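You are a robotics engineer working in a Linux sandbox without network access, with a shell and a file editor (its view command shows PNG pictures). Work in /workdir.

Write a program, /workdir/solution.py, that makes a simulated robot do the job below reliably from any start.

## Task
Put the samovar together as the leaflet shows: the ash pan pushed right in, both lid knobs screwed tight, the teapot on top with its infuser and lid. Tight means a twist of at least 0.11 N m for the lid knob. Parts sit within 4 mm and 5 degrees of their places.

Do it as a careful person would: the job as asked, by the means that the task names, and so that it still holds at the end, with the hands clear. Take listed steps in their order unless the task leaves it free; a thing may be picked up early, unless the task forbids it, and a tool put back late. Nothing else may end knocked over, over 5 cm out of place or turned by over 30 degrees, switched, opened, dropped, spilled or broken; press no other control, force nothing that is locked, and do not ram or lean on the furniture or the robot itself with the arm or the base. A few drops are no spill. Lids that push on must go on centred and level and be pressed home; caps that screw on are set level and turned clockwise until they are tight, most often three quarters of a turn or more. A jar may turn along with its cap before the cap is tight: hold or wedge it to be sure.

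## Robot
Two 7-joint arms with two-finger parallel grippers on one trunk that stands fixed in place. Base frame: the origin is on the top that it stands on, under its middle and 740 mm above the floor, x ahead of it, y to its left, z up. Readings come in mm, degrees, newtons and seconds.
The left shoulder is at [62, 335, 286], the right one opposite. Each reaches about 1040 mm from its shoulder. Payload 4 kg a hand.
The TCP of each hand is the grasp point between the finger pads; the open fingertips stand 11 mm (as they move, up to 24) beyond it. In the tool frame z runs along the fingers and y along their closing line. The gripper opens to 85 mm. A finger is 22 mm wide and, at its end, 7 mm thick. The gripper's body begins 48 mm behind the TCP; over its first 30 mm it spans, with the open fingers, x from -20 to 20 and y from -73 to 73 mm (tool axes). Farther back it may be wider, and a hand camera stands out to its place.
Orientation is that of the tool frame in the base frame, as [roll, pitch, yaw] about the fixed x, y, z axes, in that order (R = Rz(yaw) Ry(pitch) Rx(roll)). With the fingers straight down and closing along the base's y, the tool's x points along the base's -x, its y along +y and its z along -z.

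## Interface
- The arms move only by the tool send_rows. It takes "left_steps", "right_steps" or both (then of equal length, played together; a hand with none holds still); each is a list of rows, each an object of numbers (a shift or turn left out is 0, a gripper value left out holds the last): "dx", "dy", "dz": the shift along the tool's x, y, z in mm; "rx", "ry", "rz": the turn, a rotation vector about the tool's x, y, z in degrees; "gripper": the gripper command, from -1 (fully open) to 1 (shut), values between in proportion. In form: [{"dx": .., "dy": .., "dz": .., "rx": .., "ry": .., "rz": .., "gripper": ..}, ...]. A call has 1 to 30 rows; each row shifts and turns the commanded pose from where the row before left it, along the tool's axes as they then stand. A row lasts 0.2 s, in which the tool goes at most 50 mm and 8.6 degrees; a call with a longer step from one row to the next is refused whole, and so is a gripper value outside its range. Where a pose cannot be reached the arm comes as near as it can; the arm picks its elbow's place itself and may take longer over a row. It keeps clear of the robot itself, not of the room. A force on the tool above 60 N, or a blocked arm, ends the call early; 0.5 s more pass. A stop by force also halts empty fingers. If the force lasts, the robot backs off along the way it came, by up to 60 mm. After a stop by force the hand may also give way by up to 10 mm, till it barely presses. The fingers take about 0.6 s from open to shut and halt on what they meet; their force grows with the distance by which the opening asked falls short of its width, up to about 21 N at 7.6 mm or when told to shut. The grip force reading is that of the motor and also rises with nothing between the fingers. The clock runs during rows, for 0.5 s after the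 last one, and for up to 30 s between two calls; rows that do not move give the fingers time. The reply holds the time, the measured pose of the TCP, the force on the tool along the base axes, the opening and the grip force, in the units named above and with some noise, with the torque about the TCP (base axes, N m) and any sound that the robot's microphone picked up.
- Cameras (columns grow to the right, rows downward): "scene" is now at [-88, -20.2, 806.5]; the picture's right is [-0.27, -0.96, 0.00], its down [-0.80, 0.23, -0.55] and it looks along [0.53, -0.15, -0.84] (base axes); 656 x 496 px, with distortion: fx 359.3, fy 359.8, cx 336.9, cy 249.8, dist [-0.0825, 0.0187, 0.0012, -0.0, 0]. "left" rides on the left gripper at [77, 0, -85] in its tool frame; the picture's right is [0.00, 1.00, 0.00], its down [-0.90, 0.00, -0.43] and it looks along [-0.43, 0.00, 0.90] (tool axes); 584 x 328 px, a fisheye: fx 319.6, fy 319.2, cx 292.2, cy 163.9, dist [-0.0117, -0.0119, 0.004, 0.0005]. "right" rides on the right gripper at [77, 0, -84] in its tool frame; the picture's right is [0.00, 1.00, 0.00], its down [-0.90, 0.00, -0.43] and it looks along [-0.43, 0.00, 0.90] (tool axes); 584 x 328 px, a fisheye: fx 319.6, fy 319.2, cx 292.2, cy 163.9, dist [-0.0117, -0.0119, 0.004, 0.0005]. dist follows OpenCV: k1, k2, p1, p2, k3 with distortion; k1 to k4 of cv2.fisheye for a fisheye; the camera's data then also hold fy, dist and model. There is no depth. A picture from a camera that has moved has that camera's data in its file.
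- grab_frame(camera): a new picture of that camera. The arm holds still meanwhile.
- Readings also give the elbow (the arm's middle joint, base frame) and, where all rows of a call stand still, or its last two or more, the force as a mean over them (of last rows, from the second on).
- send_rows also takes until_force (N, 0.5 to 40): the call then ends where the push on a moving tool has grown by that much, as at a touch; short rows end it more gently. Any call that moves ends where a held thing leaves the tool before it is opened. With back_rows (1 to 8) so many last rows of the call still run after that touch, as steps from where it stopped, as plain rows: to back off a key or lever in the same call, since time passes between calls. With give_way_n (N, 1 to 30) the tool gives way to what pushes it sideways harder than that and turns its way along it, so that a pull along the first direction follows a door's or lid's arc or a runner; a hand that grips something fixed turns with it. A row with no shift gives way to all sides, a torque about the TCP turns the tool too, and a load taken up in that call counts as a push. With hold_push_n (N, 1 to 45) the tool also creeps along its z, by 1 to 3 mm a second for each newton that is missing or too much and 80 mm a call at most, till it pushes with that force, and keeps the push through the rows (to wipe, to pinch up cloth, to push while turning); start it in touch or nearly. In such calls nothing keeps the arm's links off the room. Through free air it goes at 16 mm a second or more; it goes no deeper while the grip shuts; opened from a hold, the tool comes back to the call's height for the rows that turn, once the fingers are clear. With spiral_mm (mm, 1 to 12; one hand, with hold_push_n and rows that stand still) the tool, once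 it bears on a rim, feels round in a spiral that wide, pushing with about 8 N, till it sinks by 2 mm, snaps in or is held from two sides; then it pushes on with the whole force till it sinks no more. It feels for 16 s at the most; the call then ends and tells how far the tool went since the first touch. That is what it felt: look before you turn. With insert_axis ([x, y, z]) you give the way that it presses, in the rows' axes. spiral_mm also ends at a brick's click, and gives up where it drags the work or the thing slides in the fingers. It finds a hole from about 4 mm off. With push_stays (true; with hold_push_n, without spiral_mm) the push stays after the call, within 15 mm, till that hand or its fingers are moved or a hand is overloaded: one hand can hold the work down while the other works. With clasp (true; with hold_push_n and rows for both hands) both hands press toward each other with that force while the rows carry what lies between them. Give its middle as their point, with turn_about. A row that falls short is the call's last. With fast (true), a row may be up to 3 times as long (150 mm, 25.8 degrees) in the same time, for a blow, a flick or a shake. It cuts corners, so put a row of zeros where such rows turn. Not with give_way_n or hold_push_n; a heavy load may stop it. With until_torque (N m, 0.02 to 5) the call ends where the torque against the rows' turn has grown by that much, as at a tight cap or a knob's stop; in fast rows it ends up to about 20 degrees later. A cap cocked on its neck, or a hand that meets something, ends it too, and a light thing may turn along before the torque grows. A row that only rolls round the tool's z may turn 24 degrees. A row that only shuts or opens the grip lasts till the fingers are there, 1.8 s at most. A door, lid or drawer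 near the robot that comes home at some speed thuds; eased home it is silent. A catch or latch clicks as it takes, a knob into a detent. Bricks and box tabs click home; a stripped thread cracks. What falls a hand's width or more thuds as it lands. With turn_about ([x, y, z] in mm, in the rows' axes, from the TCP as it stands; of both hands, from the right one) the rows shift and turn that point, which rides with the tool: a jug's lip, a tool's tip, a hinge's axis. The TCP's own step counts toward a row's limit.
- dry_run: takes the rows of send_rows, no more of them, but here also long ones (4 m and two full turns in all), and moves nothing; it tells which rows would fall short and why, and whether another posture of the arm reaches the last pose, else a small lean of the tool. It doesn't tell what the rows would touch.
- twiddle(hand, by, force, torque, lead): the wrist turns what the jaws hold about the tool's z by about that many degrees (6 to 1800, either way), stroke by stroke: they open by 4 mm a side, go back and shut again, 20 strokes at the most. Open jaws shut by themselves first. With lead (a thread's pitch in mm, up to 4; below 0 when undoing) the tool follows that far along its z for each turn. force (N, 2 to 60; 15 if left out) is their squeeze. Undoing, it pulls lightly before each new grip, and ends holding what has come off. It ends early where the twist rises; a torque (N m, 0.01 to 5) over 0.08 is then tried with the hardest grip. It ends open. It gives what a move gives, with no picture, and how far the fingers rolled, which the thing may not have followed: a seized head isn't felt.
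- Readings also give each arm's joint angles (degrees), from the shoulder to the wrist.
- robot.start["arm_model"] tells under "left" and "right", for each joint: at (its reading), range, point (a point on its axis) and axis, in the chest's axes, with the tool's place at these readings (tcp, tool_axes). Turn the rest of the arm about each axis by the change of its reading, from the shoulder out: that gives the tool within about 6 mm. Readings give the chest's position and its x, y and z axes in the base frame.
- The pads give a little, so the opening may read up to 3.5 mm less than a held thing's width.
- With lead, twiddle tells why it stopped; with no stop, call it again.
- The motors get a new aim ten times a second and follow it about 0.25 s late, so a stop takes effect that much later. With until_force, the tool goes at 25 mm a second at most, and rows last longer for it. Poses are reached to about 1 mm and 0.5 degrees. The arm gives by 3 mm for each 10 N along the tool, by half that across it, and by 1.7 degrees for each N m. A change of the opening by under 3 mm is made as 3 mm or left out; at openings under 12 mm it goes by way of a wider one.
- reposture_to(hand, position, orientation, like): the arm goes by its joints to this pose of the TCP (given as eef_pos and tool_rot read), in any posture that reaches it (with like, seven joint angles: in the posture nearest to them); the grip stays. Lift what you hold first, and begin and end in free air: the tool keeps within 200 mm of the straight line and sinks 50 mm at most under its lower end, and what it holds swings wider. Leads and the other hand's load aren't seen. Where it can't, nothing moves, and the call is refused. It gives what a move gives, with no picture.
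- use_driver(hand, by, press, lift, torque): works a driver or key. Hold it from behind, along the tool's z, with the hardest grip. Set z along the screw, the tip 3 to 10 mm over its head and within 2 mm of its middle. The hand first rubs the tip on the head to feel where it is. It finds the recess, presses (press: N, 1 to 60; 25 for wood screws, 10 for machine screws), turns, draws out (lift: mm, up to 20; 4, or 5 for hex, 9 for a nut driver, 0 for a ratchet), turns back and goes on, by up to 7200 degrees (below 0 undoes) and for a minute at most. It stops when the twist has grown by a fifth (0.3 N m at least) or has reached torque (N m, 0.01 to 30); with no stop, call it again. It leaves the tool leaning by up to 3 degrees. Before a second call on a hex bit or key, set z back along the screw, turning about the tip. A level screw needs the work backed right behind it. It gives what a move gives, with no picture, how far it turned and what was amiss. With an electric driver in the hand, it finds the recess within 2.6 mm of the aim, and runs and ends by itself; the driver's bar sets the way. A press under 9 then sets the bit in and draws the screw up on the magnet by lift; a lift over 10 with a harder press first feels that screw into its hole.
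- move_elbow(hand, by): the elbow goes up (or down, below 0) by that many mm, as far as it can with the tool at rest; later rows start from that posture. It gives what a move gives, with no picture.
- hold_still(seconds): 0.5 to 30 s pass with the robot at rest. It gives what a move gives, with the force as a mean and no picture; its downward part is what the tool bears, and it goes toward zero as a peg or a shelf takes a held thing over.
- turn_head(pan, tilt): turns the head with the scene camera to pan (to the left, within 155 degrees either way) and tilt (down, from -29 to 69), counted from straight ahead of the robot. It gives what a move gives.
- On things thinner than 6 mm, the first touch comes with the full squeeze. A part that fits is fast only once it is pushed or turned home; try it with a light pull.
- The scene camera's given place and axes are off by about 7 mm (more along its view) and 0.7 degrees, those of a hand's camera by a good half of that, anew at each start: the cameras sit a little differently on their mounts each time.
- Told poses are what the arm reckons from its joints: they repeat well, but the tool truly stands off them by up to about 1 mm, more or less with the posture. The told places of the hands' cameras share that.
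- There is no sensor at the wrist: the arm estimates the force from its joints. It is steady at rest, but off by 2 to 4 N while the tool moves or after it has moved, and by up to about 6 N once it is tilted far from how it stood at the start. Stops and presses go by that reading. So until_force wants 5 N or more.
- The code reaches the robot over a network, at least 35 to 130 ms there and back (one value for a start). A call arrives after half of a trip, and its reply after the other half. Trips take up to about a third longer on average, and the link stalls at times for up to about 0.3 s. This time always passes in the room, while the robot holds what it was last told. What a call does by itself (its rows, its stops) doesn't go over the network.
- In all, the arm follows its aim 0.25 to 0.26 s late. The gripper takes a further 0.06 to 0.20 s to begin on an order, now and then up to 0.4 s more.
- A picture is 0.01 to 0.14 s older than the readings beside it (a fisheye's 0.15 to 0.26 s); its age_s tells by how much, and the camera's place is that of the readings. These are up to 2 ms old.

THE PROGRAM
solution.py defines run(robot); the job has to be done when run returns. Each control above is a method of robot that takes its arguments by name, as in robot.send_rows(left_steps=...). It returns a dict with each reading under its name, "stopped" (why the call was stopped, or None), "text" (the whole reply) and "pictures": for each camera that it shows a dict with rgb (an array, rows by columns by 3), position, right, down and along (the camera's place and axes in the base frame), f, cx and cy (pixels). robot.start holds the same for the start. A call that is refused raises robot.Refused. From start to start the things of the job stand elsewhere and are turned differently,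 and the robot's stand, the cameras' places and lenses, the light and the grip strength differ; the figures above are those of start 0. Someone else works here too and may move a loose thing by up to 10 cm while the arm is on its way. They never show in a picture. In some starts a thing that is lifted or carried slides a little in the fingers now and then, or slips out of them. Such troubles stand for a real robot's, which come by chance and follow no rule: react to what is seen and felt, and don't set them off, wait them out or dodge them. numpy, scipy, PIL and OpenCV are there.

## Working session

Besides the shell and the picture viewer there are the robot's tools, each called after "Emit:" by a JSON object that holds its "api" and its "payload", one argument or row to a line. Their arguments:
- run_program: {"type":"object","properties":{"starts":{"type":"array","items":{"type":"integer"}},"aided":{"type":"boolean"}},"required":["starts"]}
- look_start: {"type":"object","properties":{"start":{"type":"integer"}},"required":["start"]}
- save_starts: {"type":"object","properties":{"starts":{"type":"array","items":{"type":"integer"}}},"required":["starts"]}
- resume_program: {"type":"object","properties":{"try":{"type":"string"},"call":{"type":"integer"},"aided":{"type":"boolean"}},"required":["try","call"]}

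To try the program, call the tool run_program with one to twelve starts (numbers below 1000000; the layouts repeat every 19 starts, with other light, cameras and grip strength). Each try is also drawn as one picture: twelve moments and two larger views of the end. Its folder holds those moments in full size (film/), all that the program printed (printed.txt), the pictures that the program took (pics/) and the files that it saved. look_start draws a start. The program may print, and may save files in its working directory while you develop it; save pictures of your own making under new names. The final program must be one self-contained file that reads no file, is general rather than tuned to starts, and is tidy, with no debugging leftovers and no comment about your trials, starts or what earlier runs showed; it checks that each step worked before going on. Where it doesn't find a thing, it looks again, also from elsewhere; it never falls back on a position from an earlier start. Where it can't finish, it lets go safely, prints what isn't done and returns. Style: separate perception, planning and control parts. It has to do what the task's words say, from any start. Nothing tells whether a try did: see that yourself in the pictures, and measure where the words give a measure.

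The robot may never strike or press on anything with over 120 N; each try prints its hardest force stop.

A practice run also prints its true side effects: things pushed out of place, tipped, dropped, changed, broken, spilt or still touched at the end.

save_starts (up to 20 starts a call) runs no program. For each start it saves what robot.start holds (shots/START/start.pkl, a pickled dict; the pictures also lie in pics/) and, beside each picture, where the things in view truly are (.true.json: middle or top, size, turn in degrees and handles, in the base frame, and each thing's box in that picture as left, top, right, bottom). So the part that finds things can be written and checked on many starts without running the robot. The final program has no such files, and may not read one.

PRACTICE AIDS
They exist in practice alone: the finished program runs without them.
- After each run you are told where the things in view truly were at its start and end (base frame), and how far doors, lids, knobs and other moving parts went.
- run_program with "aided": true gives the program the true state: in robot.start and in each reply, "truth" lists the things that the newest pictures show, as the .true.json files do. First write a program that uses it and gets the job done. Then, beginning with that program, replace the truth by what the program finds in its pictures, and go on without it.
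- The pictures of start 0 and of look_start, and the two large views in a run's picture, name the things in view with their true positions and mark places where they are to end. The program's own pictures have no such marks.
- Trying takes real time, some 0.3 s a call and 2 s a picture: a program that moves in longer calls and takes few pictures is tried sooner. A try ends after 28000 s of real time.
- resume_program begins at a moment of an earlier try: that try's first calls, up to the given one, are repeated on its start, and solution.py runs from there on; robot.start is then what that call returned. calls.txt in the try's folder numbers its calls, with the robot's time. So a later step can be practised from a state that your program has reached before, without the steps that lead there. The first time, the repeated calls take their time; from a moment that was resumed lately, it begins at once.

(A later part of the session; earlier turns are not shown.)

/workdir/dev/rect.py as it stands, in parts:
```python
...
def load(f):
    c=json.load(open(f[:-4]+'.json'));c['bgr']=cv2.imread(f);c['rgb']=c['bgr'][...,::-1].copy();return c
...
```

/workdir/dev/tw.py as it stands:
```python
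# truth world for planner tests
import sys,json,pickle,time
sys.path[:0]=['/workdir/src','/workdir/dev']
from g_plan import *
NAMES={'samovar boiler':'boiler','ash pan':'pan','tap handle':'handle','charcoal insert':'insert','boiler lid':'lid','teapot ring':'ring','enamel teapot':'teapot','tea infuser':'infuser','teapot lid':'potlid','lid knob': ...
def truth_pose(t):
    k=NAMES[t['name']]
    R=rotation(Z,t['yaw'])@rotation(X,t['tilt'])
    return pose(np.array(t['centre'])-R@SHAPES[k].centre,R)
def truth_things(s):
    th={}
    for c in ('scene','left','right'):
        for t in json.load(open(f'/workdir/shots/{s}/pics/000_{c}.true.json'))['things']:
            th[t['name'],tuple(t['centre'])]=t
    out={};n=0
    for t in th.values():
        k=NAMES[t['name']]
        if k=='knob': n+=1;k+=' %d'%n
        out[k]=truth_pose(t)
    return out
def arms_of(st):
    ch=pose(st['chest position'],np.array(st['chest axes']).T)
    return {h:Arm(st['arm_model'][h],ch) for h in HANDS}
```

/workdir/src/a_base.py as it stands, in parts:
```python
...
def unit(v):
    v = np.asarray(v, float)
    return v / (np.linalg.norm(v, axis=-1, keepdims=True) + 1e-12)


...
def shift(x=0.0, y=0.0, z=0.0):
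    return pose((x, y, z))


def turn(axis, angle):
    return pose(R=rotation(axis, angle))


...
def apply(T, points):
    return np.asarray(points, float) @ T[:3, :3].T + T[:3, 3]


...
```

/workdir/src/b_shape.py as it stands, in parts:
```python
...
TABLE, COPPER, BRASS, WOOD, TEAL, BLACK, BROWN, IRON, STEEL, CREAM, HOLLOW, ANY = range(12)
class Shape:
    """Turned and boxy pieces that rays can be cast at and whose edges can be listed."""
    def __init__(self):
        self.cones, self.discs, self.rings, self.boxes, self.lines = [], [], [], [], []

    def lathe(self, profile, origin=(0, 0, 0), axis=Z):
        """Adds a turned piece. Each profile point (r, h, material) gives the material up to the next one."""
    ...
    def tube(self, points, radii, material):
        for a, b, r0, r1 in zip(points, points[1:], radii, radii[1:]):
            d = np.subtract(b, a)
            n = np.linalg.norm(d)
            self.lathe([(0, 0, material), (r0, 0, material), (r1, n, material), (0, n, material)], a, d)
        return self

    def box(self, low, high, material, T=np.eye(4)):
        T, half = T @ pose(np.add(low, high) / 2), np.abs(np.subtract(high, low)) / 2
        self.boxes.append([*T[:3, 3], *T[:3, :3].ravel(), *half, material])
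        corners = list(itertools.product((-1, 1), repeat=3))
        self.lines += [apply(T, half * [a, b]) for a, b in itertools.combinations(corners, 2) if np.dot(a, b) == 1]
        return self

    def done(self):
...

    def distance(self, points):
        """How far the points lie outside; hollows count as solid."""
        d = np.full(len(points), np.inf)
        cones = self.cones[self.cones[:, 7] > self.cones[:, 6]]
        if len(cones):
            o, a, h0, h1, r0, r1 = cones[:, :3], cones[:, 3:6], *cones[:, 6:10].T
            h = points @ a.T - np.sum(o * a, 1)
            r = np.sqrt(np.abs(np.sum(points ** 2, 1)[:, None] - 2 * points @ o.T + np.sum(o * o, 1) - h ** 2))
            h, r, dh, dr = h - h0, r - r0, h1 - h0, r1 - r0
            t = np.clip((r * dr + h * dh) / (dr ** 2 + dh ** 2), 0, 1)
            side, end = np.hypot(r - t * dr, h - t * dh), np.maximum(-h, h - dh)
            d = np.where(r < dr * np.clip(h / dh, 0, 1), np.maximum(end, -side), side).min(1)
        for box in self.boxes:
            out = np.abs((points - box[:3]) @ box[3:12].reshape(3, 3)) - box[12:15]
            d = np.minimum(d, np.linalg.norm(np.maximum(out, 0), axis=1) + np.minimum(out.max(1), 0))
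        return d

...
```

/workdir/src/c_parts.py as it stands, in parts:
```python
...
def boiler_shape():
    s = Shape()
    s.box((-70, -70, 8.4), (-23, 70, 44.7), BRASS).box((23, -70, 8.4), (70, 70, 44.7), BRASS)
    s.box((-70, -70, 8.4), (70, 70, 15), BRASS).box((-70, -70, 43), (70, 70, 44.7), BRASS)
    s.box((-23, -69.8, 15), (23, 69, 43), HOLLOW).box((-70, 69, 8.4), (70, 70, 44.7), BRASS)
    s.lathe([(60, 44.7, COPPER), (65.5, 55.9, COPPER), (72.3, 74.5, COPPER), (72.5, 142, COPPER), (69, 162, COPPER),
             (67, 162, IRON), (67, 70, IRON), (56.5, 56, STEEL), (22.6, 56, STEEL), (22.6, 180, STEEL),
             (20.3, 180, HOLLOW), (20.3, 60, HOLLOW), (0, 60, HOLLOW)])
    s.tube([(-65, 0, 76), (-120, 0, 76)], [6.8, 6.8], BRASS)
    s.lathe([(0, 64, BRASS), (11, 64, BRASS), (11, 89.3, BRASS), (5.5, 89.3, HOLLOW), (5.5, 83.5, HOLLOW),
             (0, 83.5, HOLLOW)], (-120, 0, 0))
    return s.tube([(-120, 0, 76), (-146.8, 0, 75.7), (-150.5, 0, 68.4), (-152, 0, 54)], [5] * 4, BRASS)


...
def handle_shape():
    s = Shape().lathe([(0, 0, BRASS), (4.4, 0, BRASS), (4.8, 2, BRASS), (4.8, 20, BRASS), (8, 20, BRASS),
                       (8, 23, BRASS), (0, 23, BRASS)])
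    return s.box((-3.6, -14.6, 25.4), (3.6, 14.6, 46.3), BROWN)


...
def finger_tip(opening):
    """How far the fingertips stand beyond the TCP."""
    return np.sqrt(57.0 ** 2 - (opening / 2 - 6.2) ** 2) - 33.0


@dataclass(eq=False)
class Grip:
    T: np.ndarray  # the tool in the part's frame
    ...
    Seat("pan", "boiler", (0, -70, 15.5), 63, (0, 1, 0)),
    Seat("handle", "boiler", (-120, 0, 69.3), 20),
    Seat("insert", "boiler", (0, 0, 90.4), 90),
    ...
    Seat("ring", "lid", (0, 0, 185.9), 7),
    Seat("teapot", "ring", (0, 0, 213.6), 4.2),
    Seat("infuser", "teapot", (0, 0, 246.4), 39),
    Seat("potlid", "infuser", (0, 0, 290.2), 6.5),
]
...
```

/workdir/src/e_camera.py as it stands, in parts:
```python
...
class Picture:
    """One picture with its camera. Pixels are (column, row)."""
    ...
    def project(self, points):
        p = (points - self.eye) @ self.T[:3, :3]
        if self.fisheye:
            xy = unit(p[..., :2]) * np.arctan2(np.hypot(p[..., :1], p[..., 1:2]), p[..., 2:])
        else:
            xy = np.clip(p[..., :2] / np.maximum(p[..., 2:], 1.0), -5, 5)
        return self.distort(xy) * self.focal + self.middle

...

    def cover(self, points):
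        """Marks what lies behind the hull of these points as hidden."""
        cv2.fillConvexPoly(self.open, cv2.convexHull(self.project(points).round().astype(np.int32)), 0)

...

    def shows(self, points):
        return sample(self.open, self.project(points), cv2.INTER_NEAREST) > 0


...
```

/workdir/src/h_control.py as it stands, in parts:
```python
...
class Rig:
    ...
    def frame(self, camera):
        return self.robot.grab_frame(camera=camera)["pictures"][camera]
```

View /workdir/pics/a.png

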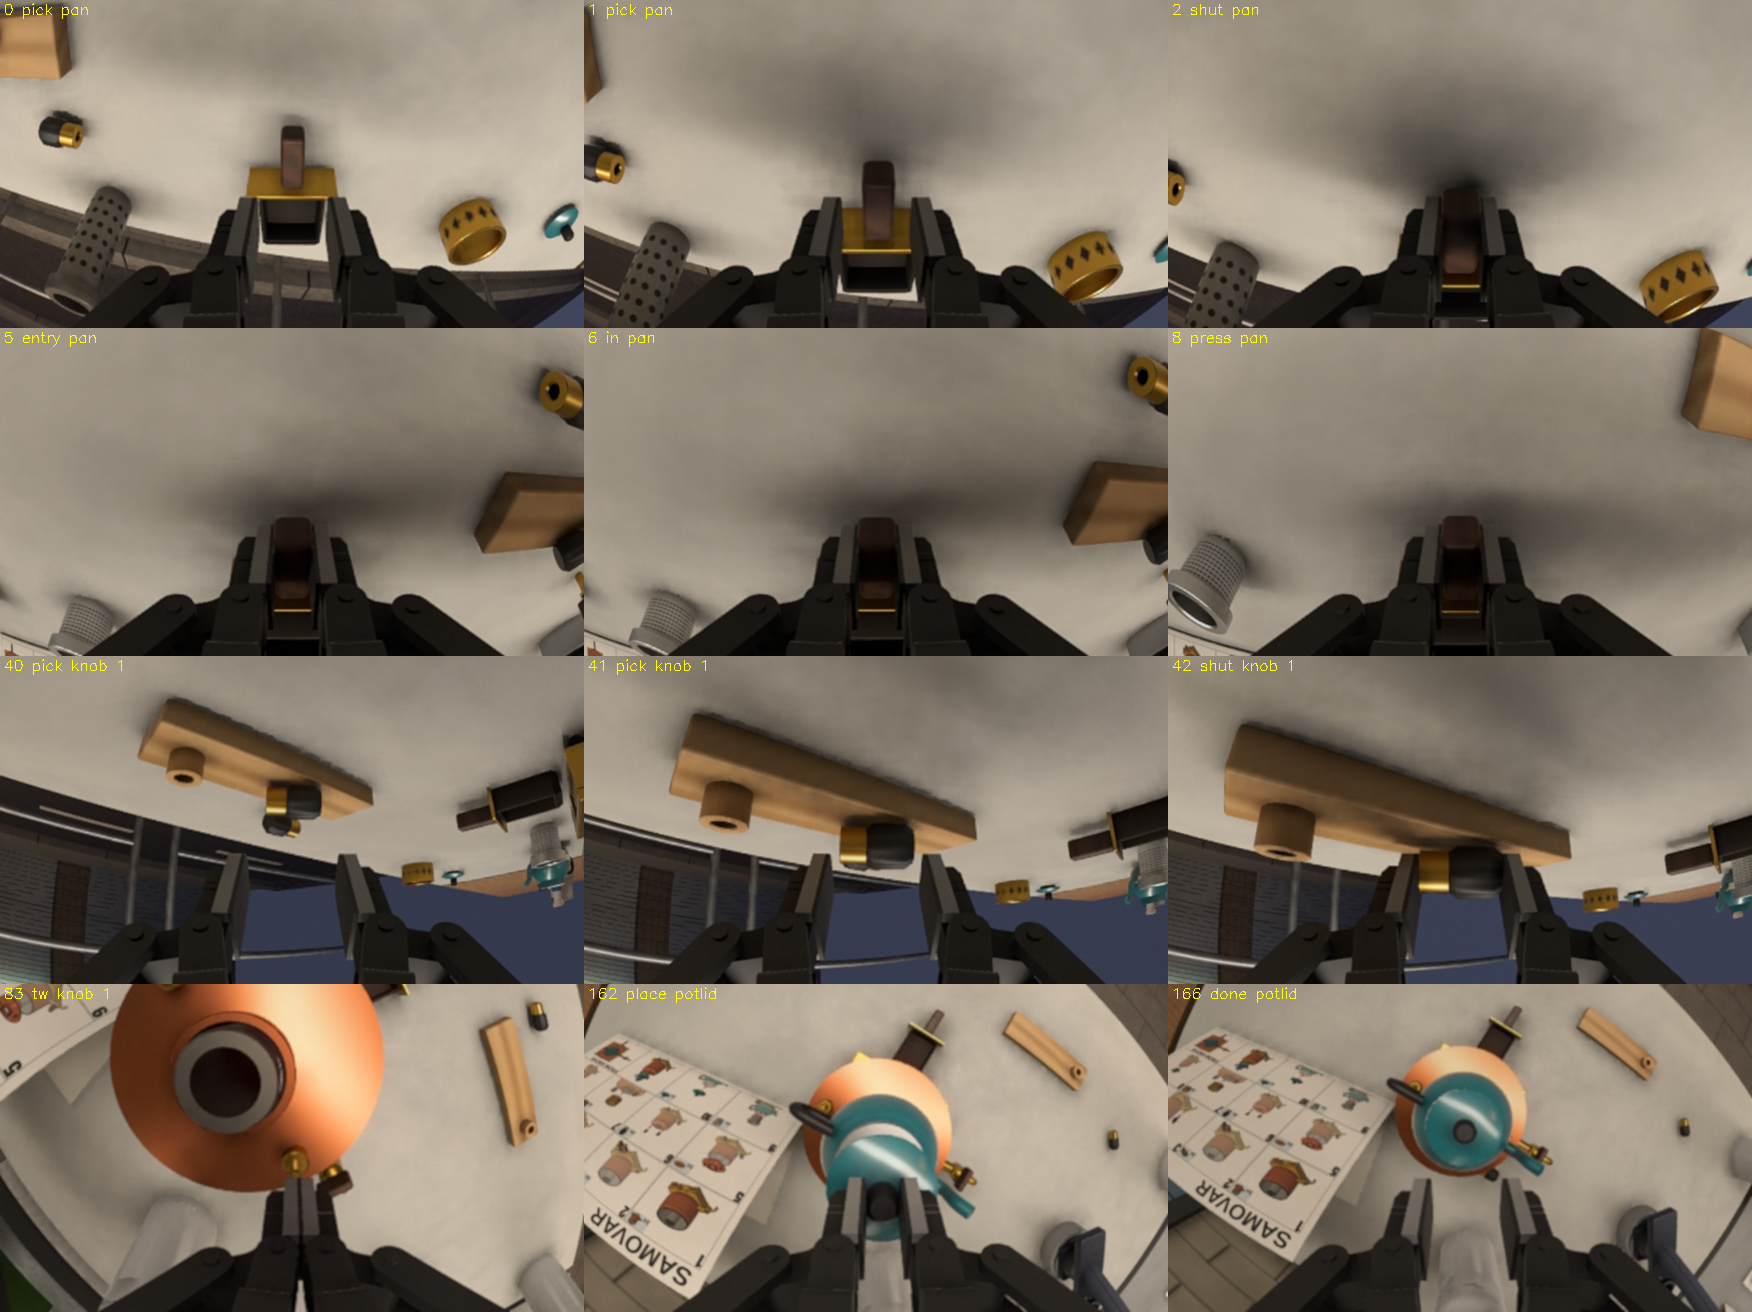

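```bash
cd /workdir
python - <<'E'
s=open('/workdir/src/b_shape.py').read()
s=s.replace("self.cones, self.discs, self.rings, self.boxes, self.lines = [], [], [], [], []","self.cones, self.discs, self.rings, self.boxes, self.lines = [], [], [], [], []")
s=s.replace('''    def distance(self, points):''','''    def lumps(self):
        """Sets of points whose convex hulls together make up the shape."""
        a = np.linspace(0, 2 * np.pi, 24, endpoint=False)[:, None]
        for cone in self.cones[self.cones[:, 7] > self.cones[:, 6]]:
            axes = frame(cone[:3], cone[3:6], np.array([0.13, 0.98, 0.17]))
            yield apply(axes, np.vstack([r * (np.cos(a) * X + np.sin(a) * Y) + h * Z for h, r in cone[6:10].reshape(2, 2).T]))
        for lines in self.lines.reshape(-1, 12, 2, 3):
            yield np.linspace(lines[:, 0], lines[:, 1], 5).reshape(-1, 3)

    def distance(self, points):''')
open('/workdir/src/b_shape.py','w').write(s)
s=open('/workdir/src/c_parts.py').read()
s=s.replace('''    s.lathe([(60, 44.7''','''    for x, y in itertools.product((-58, 58), repeat=2):
        s.tube([(x, y, 0), (x, y, 8.4)], [7, 7], BRASS)
    s.lathe([(60, 44.7''').replace("(69, 162, COPPER)","(69, 160.3, COPPER)").replace("(67, 162, IRON)","(67, 160.3, IRON)")
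s=s.replace("(4.8, 20, BRASS), (8, 20, BRASS),\n                       (8, 23, BRASS), (0, 23, BRASS)","(4.8, 22.5, BRASS), (8, 22.5, BRASS),\n                       (8, 25.4, BRASS), (0, 25.4, BRASS)")
for a,b in (("69.3), 20)","66.8), 22.5)"),("90.4)","90.2)"),("156.1)","154.3)"),("175.8)","174.0)"),("185.9)","184.1)"),("213.6), 4.2","210.3), 5.7"),("246.4)","242.9)"),("290.2), 6.5","287.9), 5.5")): s=s.replace(a,b)
s=s.replace('''@dataclass(eq=False)
class Grip:''','''def fingers_shape(opening):
    """What a hand's camera sees of its own gripper, in the tool's frame."""
    s, y, tip = Shape(), opening / 2, finger_tip(opening)
    for side in (1, -1):
        s.box((-11, side * y, tip - 37.5), (11, side * (y + 7), tip), BLACK)
        s.box((-9, side * (y + 7), tip - 52), (9, side * (y + 14), tip - 6), BLACK)
        s.box((-19.5, side * (y - 1), tip - 56), (19.5, side * (y + 13), tip - 38), BLACK)
        coupler = shift(0, side * (y + 17), tip - 48) @ turn(X, side * (36 - opening / 3))
        s.box((-14, -11, -45), (14, 11, 6), BLACK, coupler)
        knuckle = shift(0, side * (y + 6), tip - 45) @ turn(X, -side * np.degrees(np.arcsin((y - 6.2) / 57)))
        s.box((-20, -8, -57), (20, 8, 0), BLACK, knuckle)
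    return s.done()


@dataclass(eq=False)
class Grip:''')
open('/workdir/src/c_parts.py','w').write(s)
s=open('/workdir/src/e_camera.py').read()
s=s.replace("xy = unit(p[..., :2]) * np.arctan2(np.hypot(p[..., :1], p[..., 1:2]), p[..., 2:])","xy = unit(p[..., :2]) * np.minimum(np.arctan2(np.hypot(p[..., :1], p[..., 1:2]), p[..., 2:]), 1.6)")
a=s.index("    def cover(self");b=s.index("    def shows(")
s=s[:a]+'''    def silhouette(self, lumps, grow=0):
        """A mask of what these convex sets of points cover."""
        mask = np.zeros_like(self.open)
        for points in lumps:
            points = points[(points - self.eye) @ self.T[:3, 2] > 5]
            if len(points):
                cv2.fillConvexPoly(mask, cv2.convexHull(self.project(points).round().astype(np.int32)), 1)
        return cv2.dilate(mask, np.ones((2 * grow + 1,) * 2, np.uint8))

    def outline_of(self, shape, T, grow=0):
        return self.silhouette((apply(T, points) for points in shape.lumps()), grow)

    def hide_balls(self, balls):
        a = np.linspace(0, 2 * np.pi, 12, endpoint=False)[:, None]
        circle = np.cos(a) * X + np.sin(a) * Y
        discs = (apply(frame(ball[:3], ball[:3] - self.eye, self.T[:3, 0]), (ball[3] + 8) * circle) for ball in balls)
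        self.open[self.silhouette(discs) > 0] = 0

'''+s[b:]
open('/workdir/src/e_camera.py','w').write(s)
E
cat > dev/fing.py <<'E'
from tw import *
from e_camera import *
L=pickle.load(open('/workdir/runs/008_start4/log.pkl','rb'))
ims=[]
for i in (0,2,20,30,83,166,131,142,10):
    l=L[i];p=Picture(l['cam'],l['data']);op=l['op'][l['cam']]
    m=p.outline_of(fingers_shape(op),l['tool'])
    im=(255*(p.rgb[...,::-1])**.5).astype(np.uint8).copy()
    cv2.drawContours(im,cv2.findContours(m,cv2.RETR_LIST,cv2.CHAIN_APPROX_NONE)[0],-1,(0,255,0),1)
    cv2.putText(im,f"{i} {op}",(3,170),0,.5,(0,255,255),1);ims.append(im[150:])
cv2.imwrite('/workdir/pics/a.png',np.vstack([np.hstack(ims[i:i+3]) for i in range(0,9,3)]))
E
python dev/fing.py
```

```text
(no output)
```

View /workdir/pics/a.png

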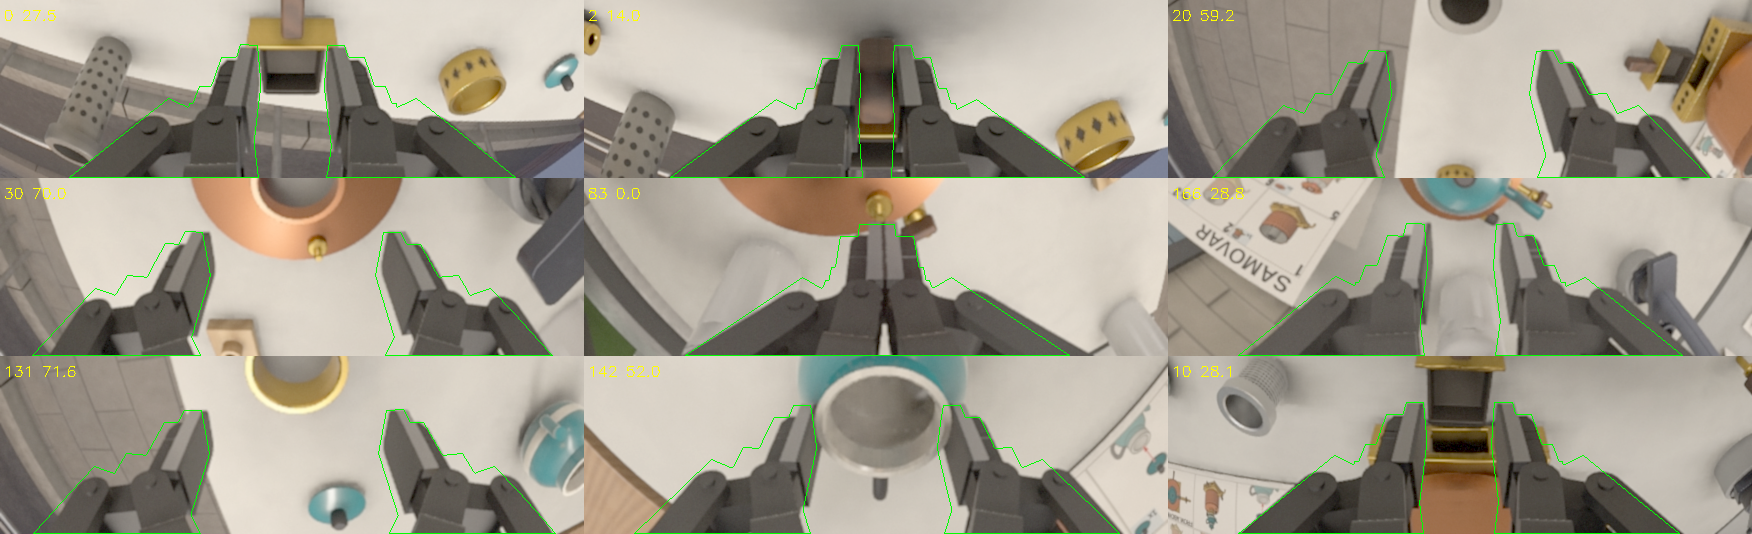

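```bash
cd /workdir && ls -la src dev && wc -l src/*.py && cat src/a_base.py src/b_shape.py
```

```text
dev:
total 120
drwxr-xr-x 3 agent agent  4096 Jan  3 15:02 .
drwxr-xr-x 8 agent agent  4096 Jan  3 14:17 ..
drwxr-xr-x 2 agent agent  4096 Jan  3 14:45 __pycache__
-rw-r--r-- 1 agent agent  1865 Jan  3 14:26 colors.py
-rw-r--r-- 1 agent agent  6069 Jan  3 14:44 exp1.py
-rw-r--r-- 1 agent agent   588 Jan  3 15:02 fing.py
-rw-r--r-- 1 agent agent  1253 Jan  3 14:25 fit1.py
-rw-r--r-- 1 agent agent 19710 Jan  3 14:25 fit17.pkl
-rw-r--r-- 1 agent agent  4760 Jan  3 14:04 kin0.py
-rw-r--r-- 1 agent agent   521 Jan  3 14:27 lay.py
-rw-r--r-- 1 agent agent  6874 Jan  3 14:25 measure.py
-rw-r--r-- 1 agent agent  2656 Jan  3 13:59 mlib.py
-rw-r--r-- 1 agent agent   558 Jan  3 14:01 mont.py
-rw-r--r-- 1 agent agent  5811 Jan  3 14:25 params.py
-rw-r--r-- 1 agent agent  5348 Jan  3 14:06 plan0.py
-rw-r--r-- 1 agent agent   966 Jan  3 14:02 rect.py
-rw-r--r-- 1 agent agent  2426 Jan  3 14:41 simplan.py
-rw-r--r-- 1 agent agent  4112 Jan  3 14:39 tables.pkl
-rw-r--r-- 1 agent agent  1024 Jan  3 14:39 tabs.py
-rw-r--r-- 1 agent agent  1055 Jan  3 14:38 tw.py

src:
total 76
drwxr-xr-x 3 agent agent  4096 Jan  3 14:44 .
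drwxr-xr-x 8 agent agent  4096 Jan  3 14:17 ..
drwxr-xr-x 2 agent agent  4096 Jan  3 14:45 __pycache__
-rw-r--r-- 1 agent agent  2548 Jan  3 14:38 a_base.py
-rw-r--r-- 1 agent agent  8667 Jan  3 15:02 b_shape.py
-rw-r--r-- 1 agent agent  9520 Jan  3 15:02 c_parts.py
-rw-r--r-- 1 agent agent  8014 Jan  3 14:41 d_body.py
-rw-r--r-- 1 agent agent  6346 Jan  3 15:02 e_camera.py
-rw-r--r-- 1 agent agent 14925 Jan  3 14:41 g_plan.py
-rw-r--r-- 1 agent agent  2751 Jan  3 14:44 h_control.py
  101 src/a_base.py
  155 src/b_shape.py
  188 src/c_parts.py
  150 src/d_body.py
  130 src/e_camera.py
  267 src/g_plan.py
   64 src/h_control.py
 1055 total
"""Assembles the samovar as its leaflet shows.

Lengths are in mm, angles in degrees and poses are 4 x 4 matrices in the base frame.
The file has five parts: geometry, models, perception, planning and control; the job comes last.
"""
import itertools
from dataclasses import dataclass, field

import cv2
import numpy as np
from scipy import ndimage
from scipy.sparse.csgraph import dijkstra
from scipy.spatial.distance import cdist
from scipy.spatial.transform import Rotation

# ======================================================================================
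# Geometry
# ======================================================================================

X, Y, Z = np.eye(3)
HANDS = ("left", "right")


class Trouble(Exception):
    """A step did not go as planned."""


def unit(v):
    v = np.asarray(v, float)
    return v / (np.linalg.norm(v, axis=-1, keepdims=True) + 1e-12)


def wrap(angle, period=360.0):
    return (angle + period / 2) % period - period / 2


def rotation(axis, angle):
    return Rotation.from_rotvec(unit(axis) * angle, degrees=True).as_matrix()


def rotvec(R):
    return Rotation.from_matrix(R).as_rotvec(degrees=True)


def pose(p=(0, 0, 0), R=None):
    T = np.eye(4)
    T[:3, 3] = p
    if R is not None:
        T[:3, :3] = R
    return T


def shift(x=0.0, y=0.0, z=0.0):
    return pose((x, y, z))


def turn(axis, angle):
    return pose(R=rotation(axis, angle))


def inverse(T):
    return pose(-T[:3, :3].T @ T[:3, 3], T[:3, :3].T)


def apply(T, points):
    return np.asarray(points, float) @ T[:3, :3].T + T[:3, 3]


def moved(T, v):
    """T shifted by v in the base frame."""
    return pose(T[:3, 3] + v, T[:3, :3])


def heading(v):
    return float(np.degrees(np.arctan2(v[1], v[0])))


def angle_between(a, b):
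    return float(np.degrees(np.arccos(np.clip(unit(a) @ unit(b), -1, 1))))


def gap(A, B):
    """Distance and angle between two poses."""
    return np.linalg.norm(A[:3, 3] - B[:3, 3]), np.linalg.norm(rotvec(A[:3, :3].T @ B[:3, :3]))


def between(A, B, s):
    R = A[:3, :3] @ Rotation.from_rotvec(s * rotvec(A[:3, :3].T @ B[:3, :3]), degrees=True).as_matrix()
    return pose(A[:3, 3] + s * (B[:3, 3] - A[:3, 3]), R)


def frame(p, z, x):
    """The pose at p with that z axis and its x axis as near to x as can be."""
    z = unit(z)
    x = unit(x - z * (z @ x))
    return pose(p, np.column_stack([x, np.cross(z, x), z]))


def swing(a, b):
    """The least rotation that takes direction a to direction b."""
    return rotation(np.cross(a, b), angle_between(a, b))
from a_base import *  # DEV

# ======================================================================================
# Models
# ======================================================================================

TABLE, COPPER, BRASS, WOOD, TEAL, BLACK, BROWN, IRON, STEEL, CREAM, HOLLOW, ANY = range(12)


class Shape:
    """Turned and boxy pieces that rays can be cast at and whose edges can be listed."""

    def __init__(self):
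        self.cones, self.discs, self.rings, self.boxes, self.lines = [], [], [], [], []

    def lathe(self, profile, origin=(0, 0, 0), axis=Z):
        """Adds a turned piece. Each profile point (r, h, material) gives the material up to the next one."""
        line = [*origin, *unit(axis)]
        for (r0, h0, material), (r1, h1, _) in zip(profile, profile[1:]):
            if abs(h1 - h0) < 1e-6:
                self.discs.append([*line, h0, min(r0, r1), max(r0, r1), material])
            else:
                self.cones.append([*line, h0, h1, r0, r1, material])
        self.rings += [[*line, h, r] for r, h in dict.fromkeys(point[:2] for point in profile) if r > 0]
        return self

    def tube(self, points, radii, material):
        for a, b, r0, r1 in zip(points, points[1:], radii, radii[1:]):
            d = np.subtract(b, a)
            n = np.linalg.norm(d)
            self.lathe([(0, 0, material), (r0, 0, material), (r1, n, material), (0, n, material)], a, d)
        return self

    def box(self, low, high, material, T=np.eye(4)):
        T, half = T @ pose(np.add(low, high) / 2), np.abs(np.subtract(high, low)) / 2
        self.boxes.append([*T[:3, 3], *T[:3, :3].ravel(), *half, material])
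        corners = list(itertools.product((-1, 1), repeat=3))
        self.lines += [apply(T, half * [a, b]) for a, b in itertools.combinations(corners, 2) if np.dot(a, b) == 1]
        return self

    def done(self):
        self.cones, self.discs = np.reshape(self.cones, (-1, 11)), np.reshape(self.discs, (-1, 10))
        self.rings, self.boxes = np.reshape(self.rings, (-1, 8)), np.reshape(self.boxes, (-1, 16))
        self.lines = np.reshape(self.lines, (-1, 2, 3))
        self.hull = np.vstack([self.ring_points(8.0)[0], self.lines.reshape(-1, 3)])
        self.centre = (self.hull.min(0) + self.hull.max(0)) / 2
        self.radius = np.linalg.norm(self.hull - self.centre, axis=1).max()
        skin = np.vstack([self.hull, self.edges(self.centre + 1.0, 8.0)[0]])
        self.skin = skin[np.unique(np.round(skin / 9.0), axis=0, return_index=True)[1]]
        return self

    def lumps(self):
        """Sets of points whose convex hulls together make up the shape."""
        a = np.linspace(0, 2 * np.pi, 24, endpoint=False)[:, None]
        for cone in self.cones[self.cones[:, 7] > self.cones[:, 6]]:
            axes = frame(cone[:3], cone[3:6], np.array([0.13, 0.98, 0.17]))
            yield apply(axes, np.vstack([r * (np.cos(a) * X + np.sin(a) * Y) + h * Z for h, r in cone[6:10].reshape(2, 2).T]))
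        for lines in self.lines.reshape(-1, 12, 2, 3):
            yield np.linspace(lines[:, 0], lines[:, 1], 5).reshape(-1, 3)

    def distance(self, points):
        """How far the points lie outside; hollows count as solid."""
        d = np.full(len(points), np.inf)
        cones = self.cones[self.cones[:, 7] > self.cones[:, 6]]
        if len(cones):
            o, a, h0, h1, r0, r1 = cones[:, :3], cones[:, 3:6], *cones[:, 6:10].T
            h = points @ a.T - np.sum(o * a, 1)
            r = np.sqrt(np.abs(np.sum(points ** 2, 1)[:, None] - 2 * points @ o.T + np.sum(o * o, 1) - h ** 2))
            h, r, dh, dr = h - h0, r - r0, h1 - h0, r1 - r0
            t = np.clip((r * dr + h * dh) / (dr ** 2 + dh ** 2), 0, 1)
            side, end = np.hypot(r - t * dr, h - t * dh), np.maximum(-h, h - dh)
            d = np.where(r < dr * np.clip(h / dh, 0, 1), np.maximum(end, -side), side).min(1)
        for box in self.boxes:
            out = np.abs((points - box[:3]) @ box[3:12].reshape(3, 3)) - box[12:15]
            d = np.minimum(d, np.linalg.norm(np.maximum(out, 0), axis=1) + np.minimum(out.max(1), 0))
        return d

    def ring_points(self, spacing):
        counts = np.maximum(8, 2 * np.pi * self.rings[:, 7] / spacing).astype(int)
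        ring = np.repeat(self.rings, counts, axis=0)
        a = 2 * np.pi * fractions(counts)[:, None]
        u = unit(np.cross(ring[:, 3:6], [0.13, 0.98, 0.17]))
        v = np.cross(ring[:, 3:6], u)
        centres = ring[:, :3] + ring[:, 3:6] * ring[:, 6:7]
        return centres + ring[:, 7:] * (np.cos(a) * u + np.sin(a) * v), np.cos(a) * v - np.sin(a) * u

    def edges(self, eye, spacing):
        """Points and directions of all that may show as an edge from the eye."""
        o, a, h0, h1, r0, r1 = self.cones[:, :3], self.cones[:, 3:6], *self.cones[:, 6:10].T
        h = np.sum((eye - o) * a, 1)
        out = eye - o - a * h[:, None]
        cos = (r0 + (r1 - r0) * (h - h0) / (h1 - h0)) / (np.linalg.norm(out, axis=1) + 1e-9)
        lines, seen = [self.lines], np.abs(cos) < 1
        for side in (1, -1):
            w = unit(out) * cos[:, None] + side * np.cross(a, unit(out)) * np.sqrt(np.maximum(0, 1 - cos ** 2))[:, None]
            ends = [o + a * height[:, None] + w * r[:, None] for height, r in ((h0, r0), (h1, r1))]
            lines.append(np.stack(ends, 1)[seen])
        lines = np.vstack(lines)
        counts = np.round(np.linalg.norm(lines[:, 1] - lines[:, 0], axis=1) / spacing).astype(int)
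        line = np.repeat(lines, counts, axis=0)
        way = line[:, 1] - line[:, 0]
        points, tangents = self.ring_points(spacing)
        return np.vstack([points, line[:, 0] + way * fractions(counts)[:, None]]), np.vstack([tangents, unit(way)])

    def cast(self, eye, rays):
        """Distance, material and normal of the first surface that each ray meets."""
        depth, material, normal = np.full(len(rays), np.inf), np.full(len(rays), ANY), np.zeros((len(rays), 3))
        ahead = self.centre - eye
        near = np.flatnonzero(ahead @ ahead - np.maximum(0, rays @ ahead) ** 2 < (self.radius + 1) ** 2)
        with np.errstate(divide="ignore", invalid="ignore"):
            for pieces, meet in ((self.cones, self.meet_cones), (self.discs, self.meet_discs),
                                 (self.boxes, self.meet_boxes)):
                if len(pieces) and len(near):
                    t, index, n = meet(eye, rays[near])
                    first = t < depth[near]
                    at = near[first]
                    depth[at], material[at], normal[at] = t[first], pieces[index[first], -1], n[first]
        return depth, material, normal * -np.sign(np.sum(normal * rays, 1))[:, None]

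    def meet_cones(self, eye, rays):
        o, a, h0, h1, r0, r1 = eye - self.cones[:, :3], self.cones[:, 3:6], *self.cones[:, 6:10].T
        slope, h, rate = (r1 - r0) / (h1 - h0), np.sum(o * a, 1), rays @ a.T
        r = r0 + slope * (h - h0)
        A, B = 1 - rate ** 2 * (1 + slope ** 2), rays @ o.T - rate * (h + r * slope)
        root = np.sqrt(B ** 2 - A * (np.sum(o * o, 1) - h ** 2 - r ** 2))
        both = np.stack([(-B - root) / A, (-B + root) / A])
        height = h + both * rate
        t, index = first_hit(np.where((both > 0) & ((height - h0) * (height - h1) <= 0), both, np.inf).min(0))
        hit, a = o[index] + rays * t[:, None], a[index]
        return t, index, unit(unit(hit - a * np.sum(hit * a, 1)[:, None]) - a * slope[index, None])

    def meet_discs(self, eye, rays):
        o, a, h0, r0, r1 = eye - self.discs[:, :3], self.discs[:, 3:6], *self.discs[:, 6:9].T
        t = (h0 - np.sum(o * a, 1)) / (rays @ a.T)
        square = np.sum(o * o, 1) + 2 * t * (rays @ o.T) + t ** 2 - h0 ** 2
        t, index = first_hit(np.where((t > 0) & (square >= r0 ** 2) & (square <= r1 ** 2), t, np.inf))
        return t, index, a[index]

    def meet_boxes(self, eye, rays):
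        R, half = self.boxes[:, 3:12].reshape(-1, 3, 3), self.boxes[:, 12:15]
        o = np.einsum("bi,bij->bj", eye - self.boxes[:, :3], R)
        d = (rays @ R.transpose(1, 0, 2).reshape(3, -1)).reshape(len(rays), -1, 3) + 1e-12
        enter, leave = (-np.sign(d) * half - o) / d, (np.sign(d) * half - o) / d
        t = enter.max(2)
        t, index = first_hit(np.where((t > 0) & (t < leave.min(2)), t, np.inf))
        return t, index, R[index, :, enter[np.arange(len(rays)), index].argmax(1)]


def fractions(counts):
    """For runs of these lengths, how far along its run each element lies."""
    return (np.arange(counts.sum()) - np.repeat(np.cumsum(counts) - counts, counts) + 0.5) / np.repeat(counts, counts)


def first_hit(t):
    return t.min(1), t.argmin(1)
```

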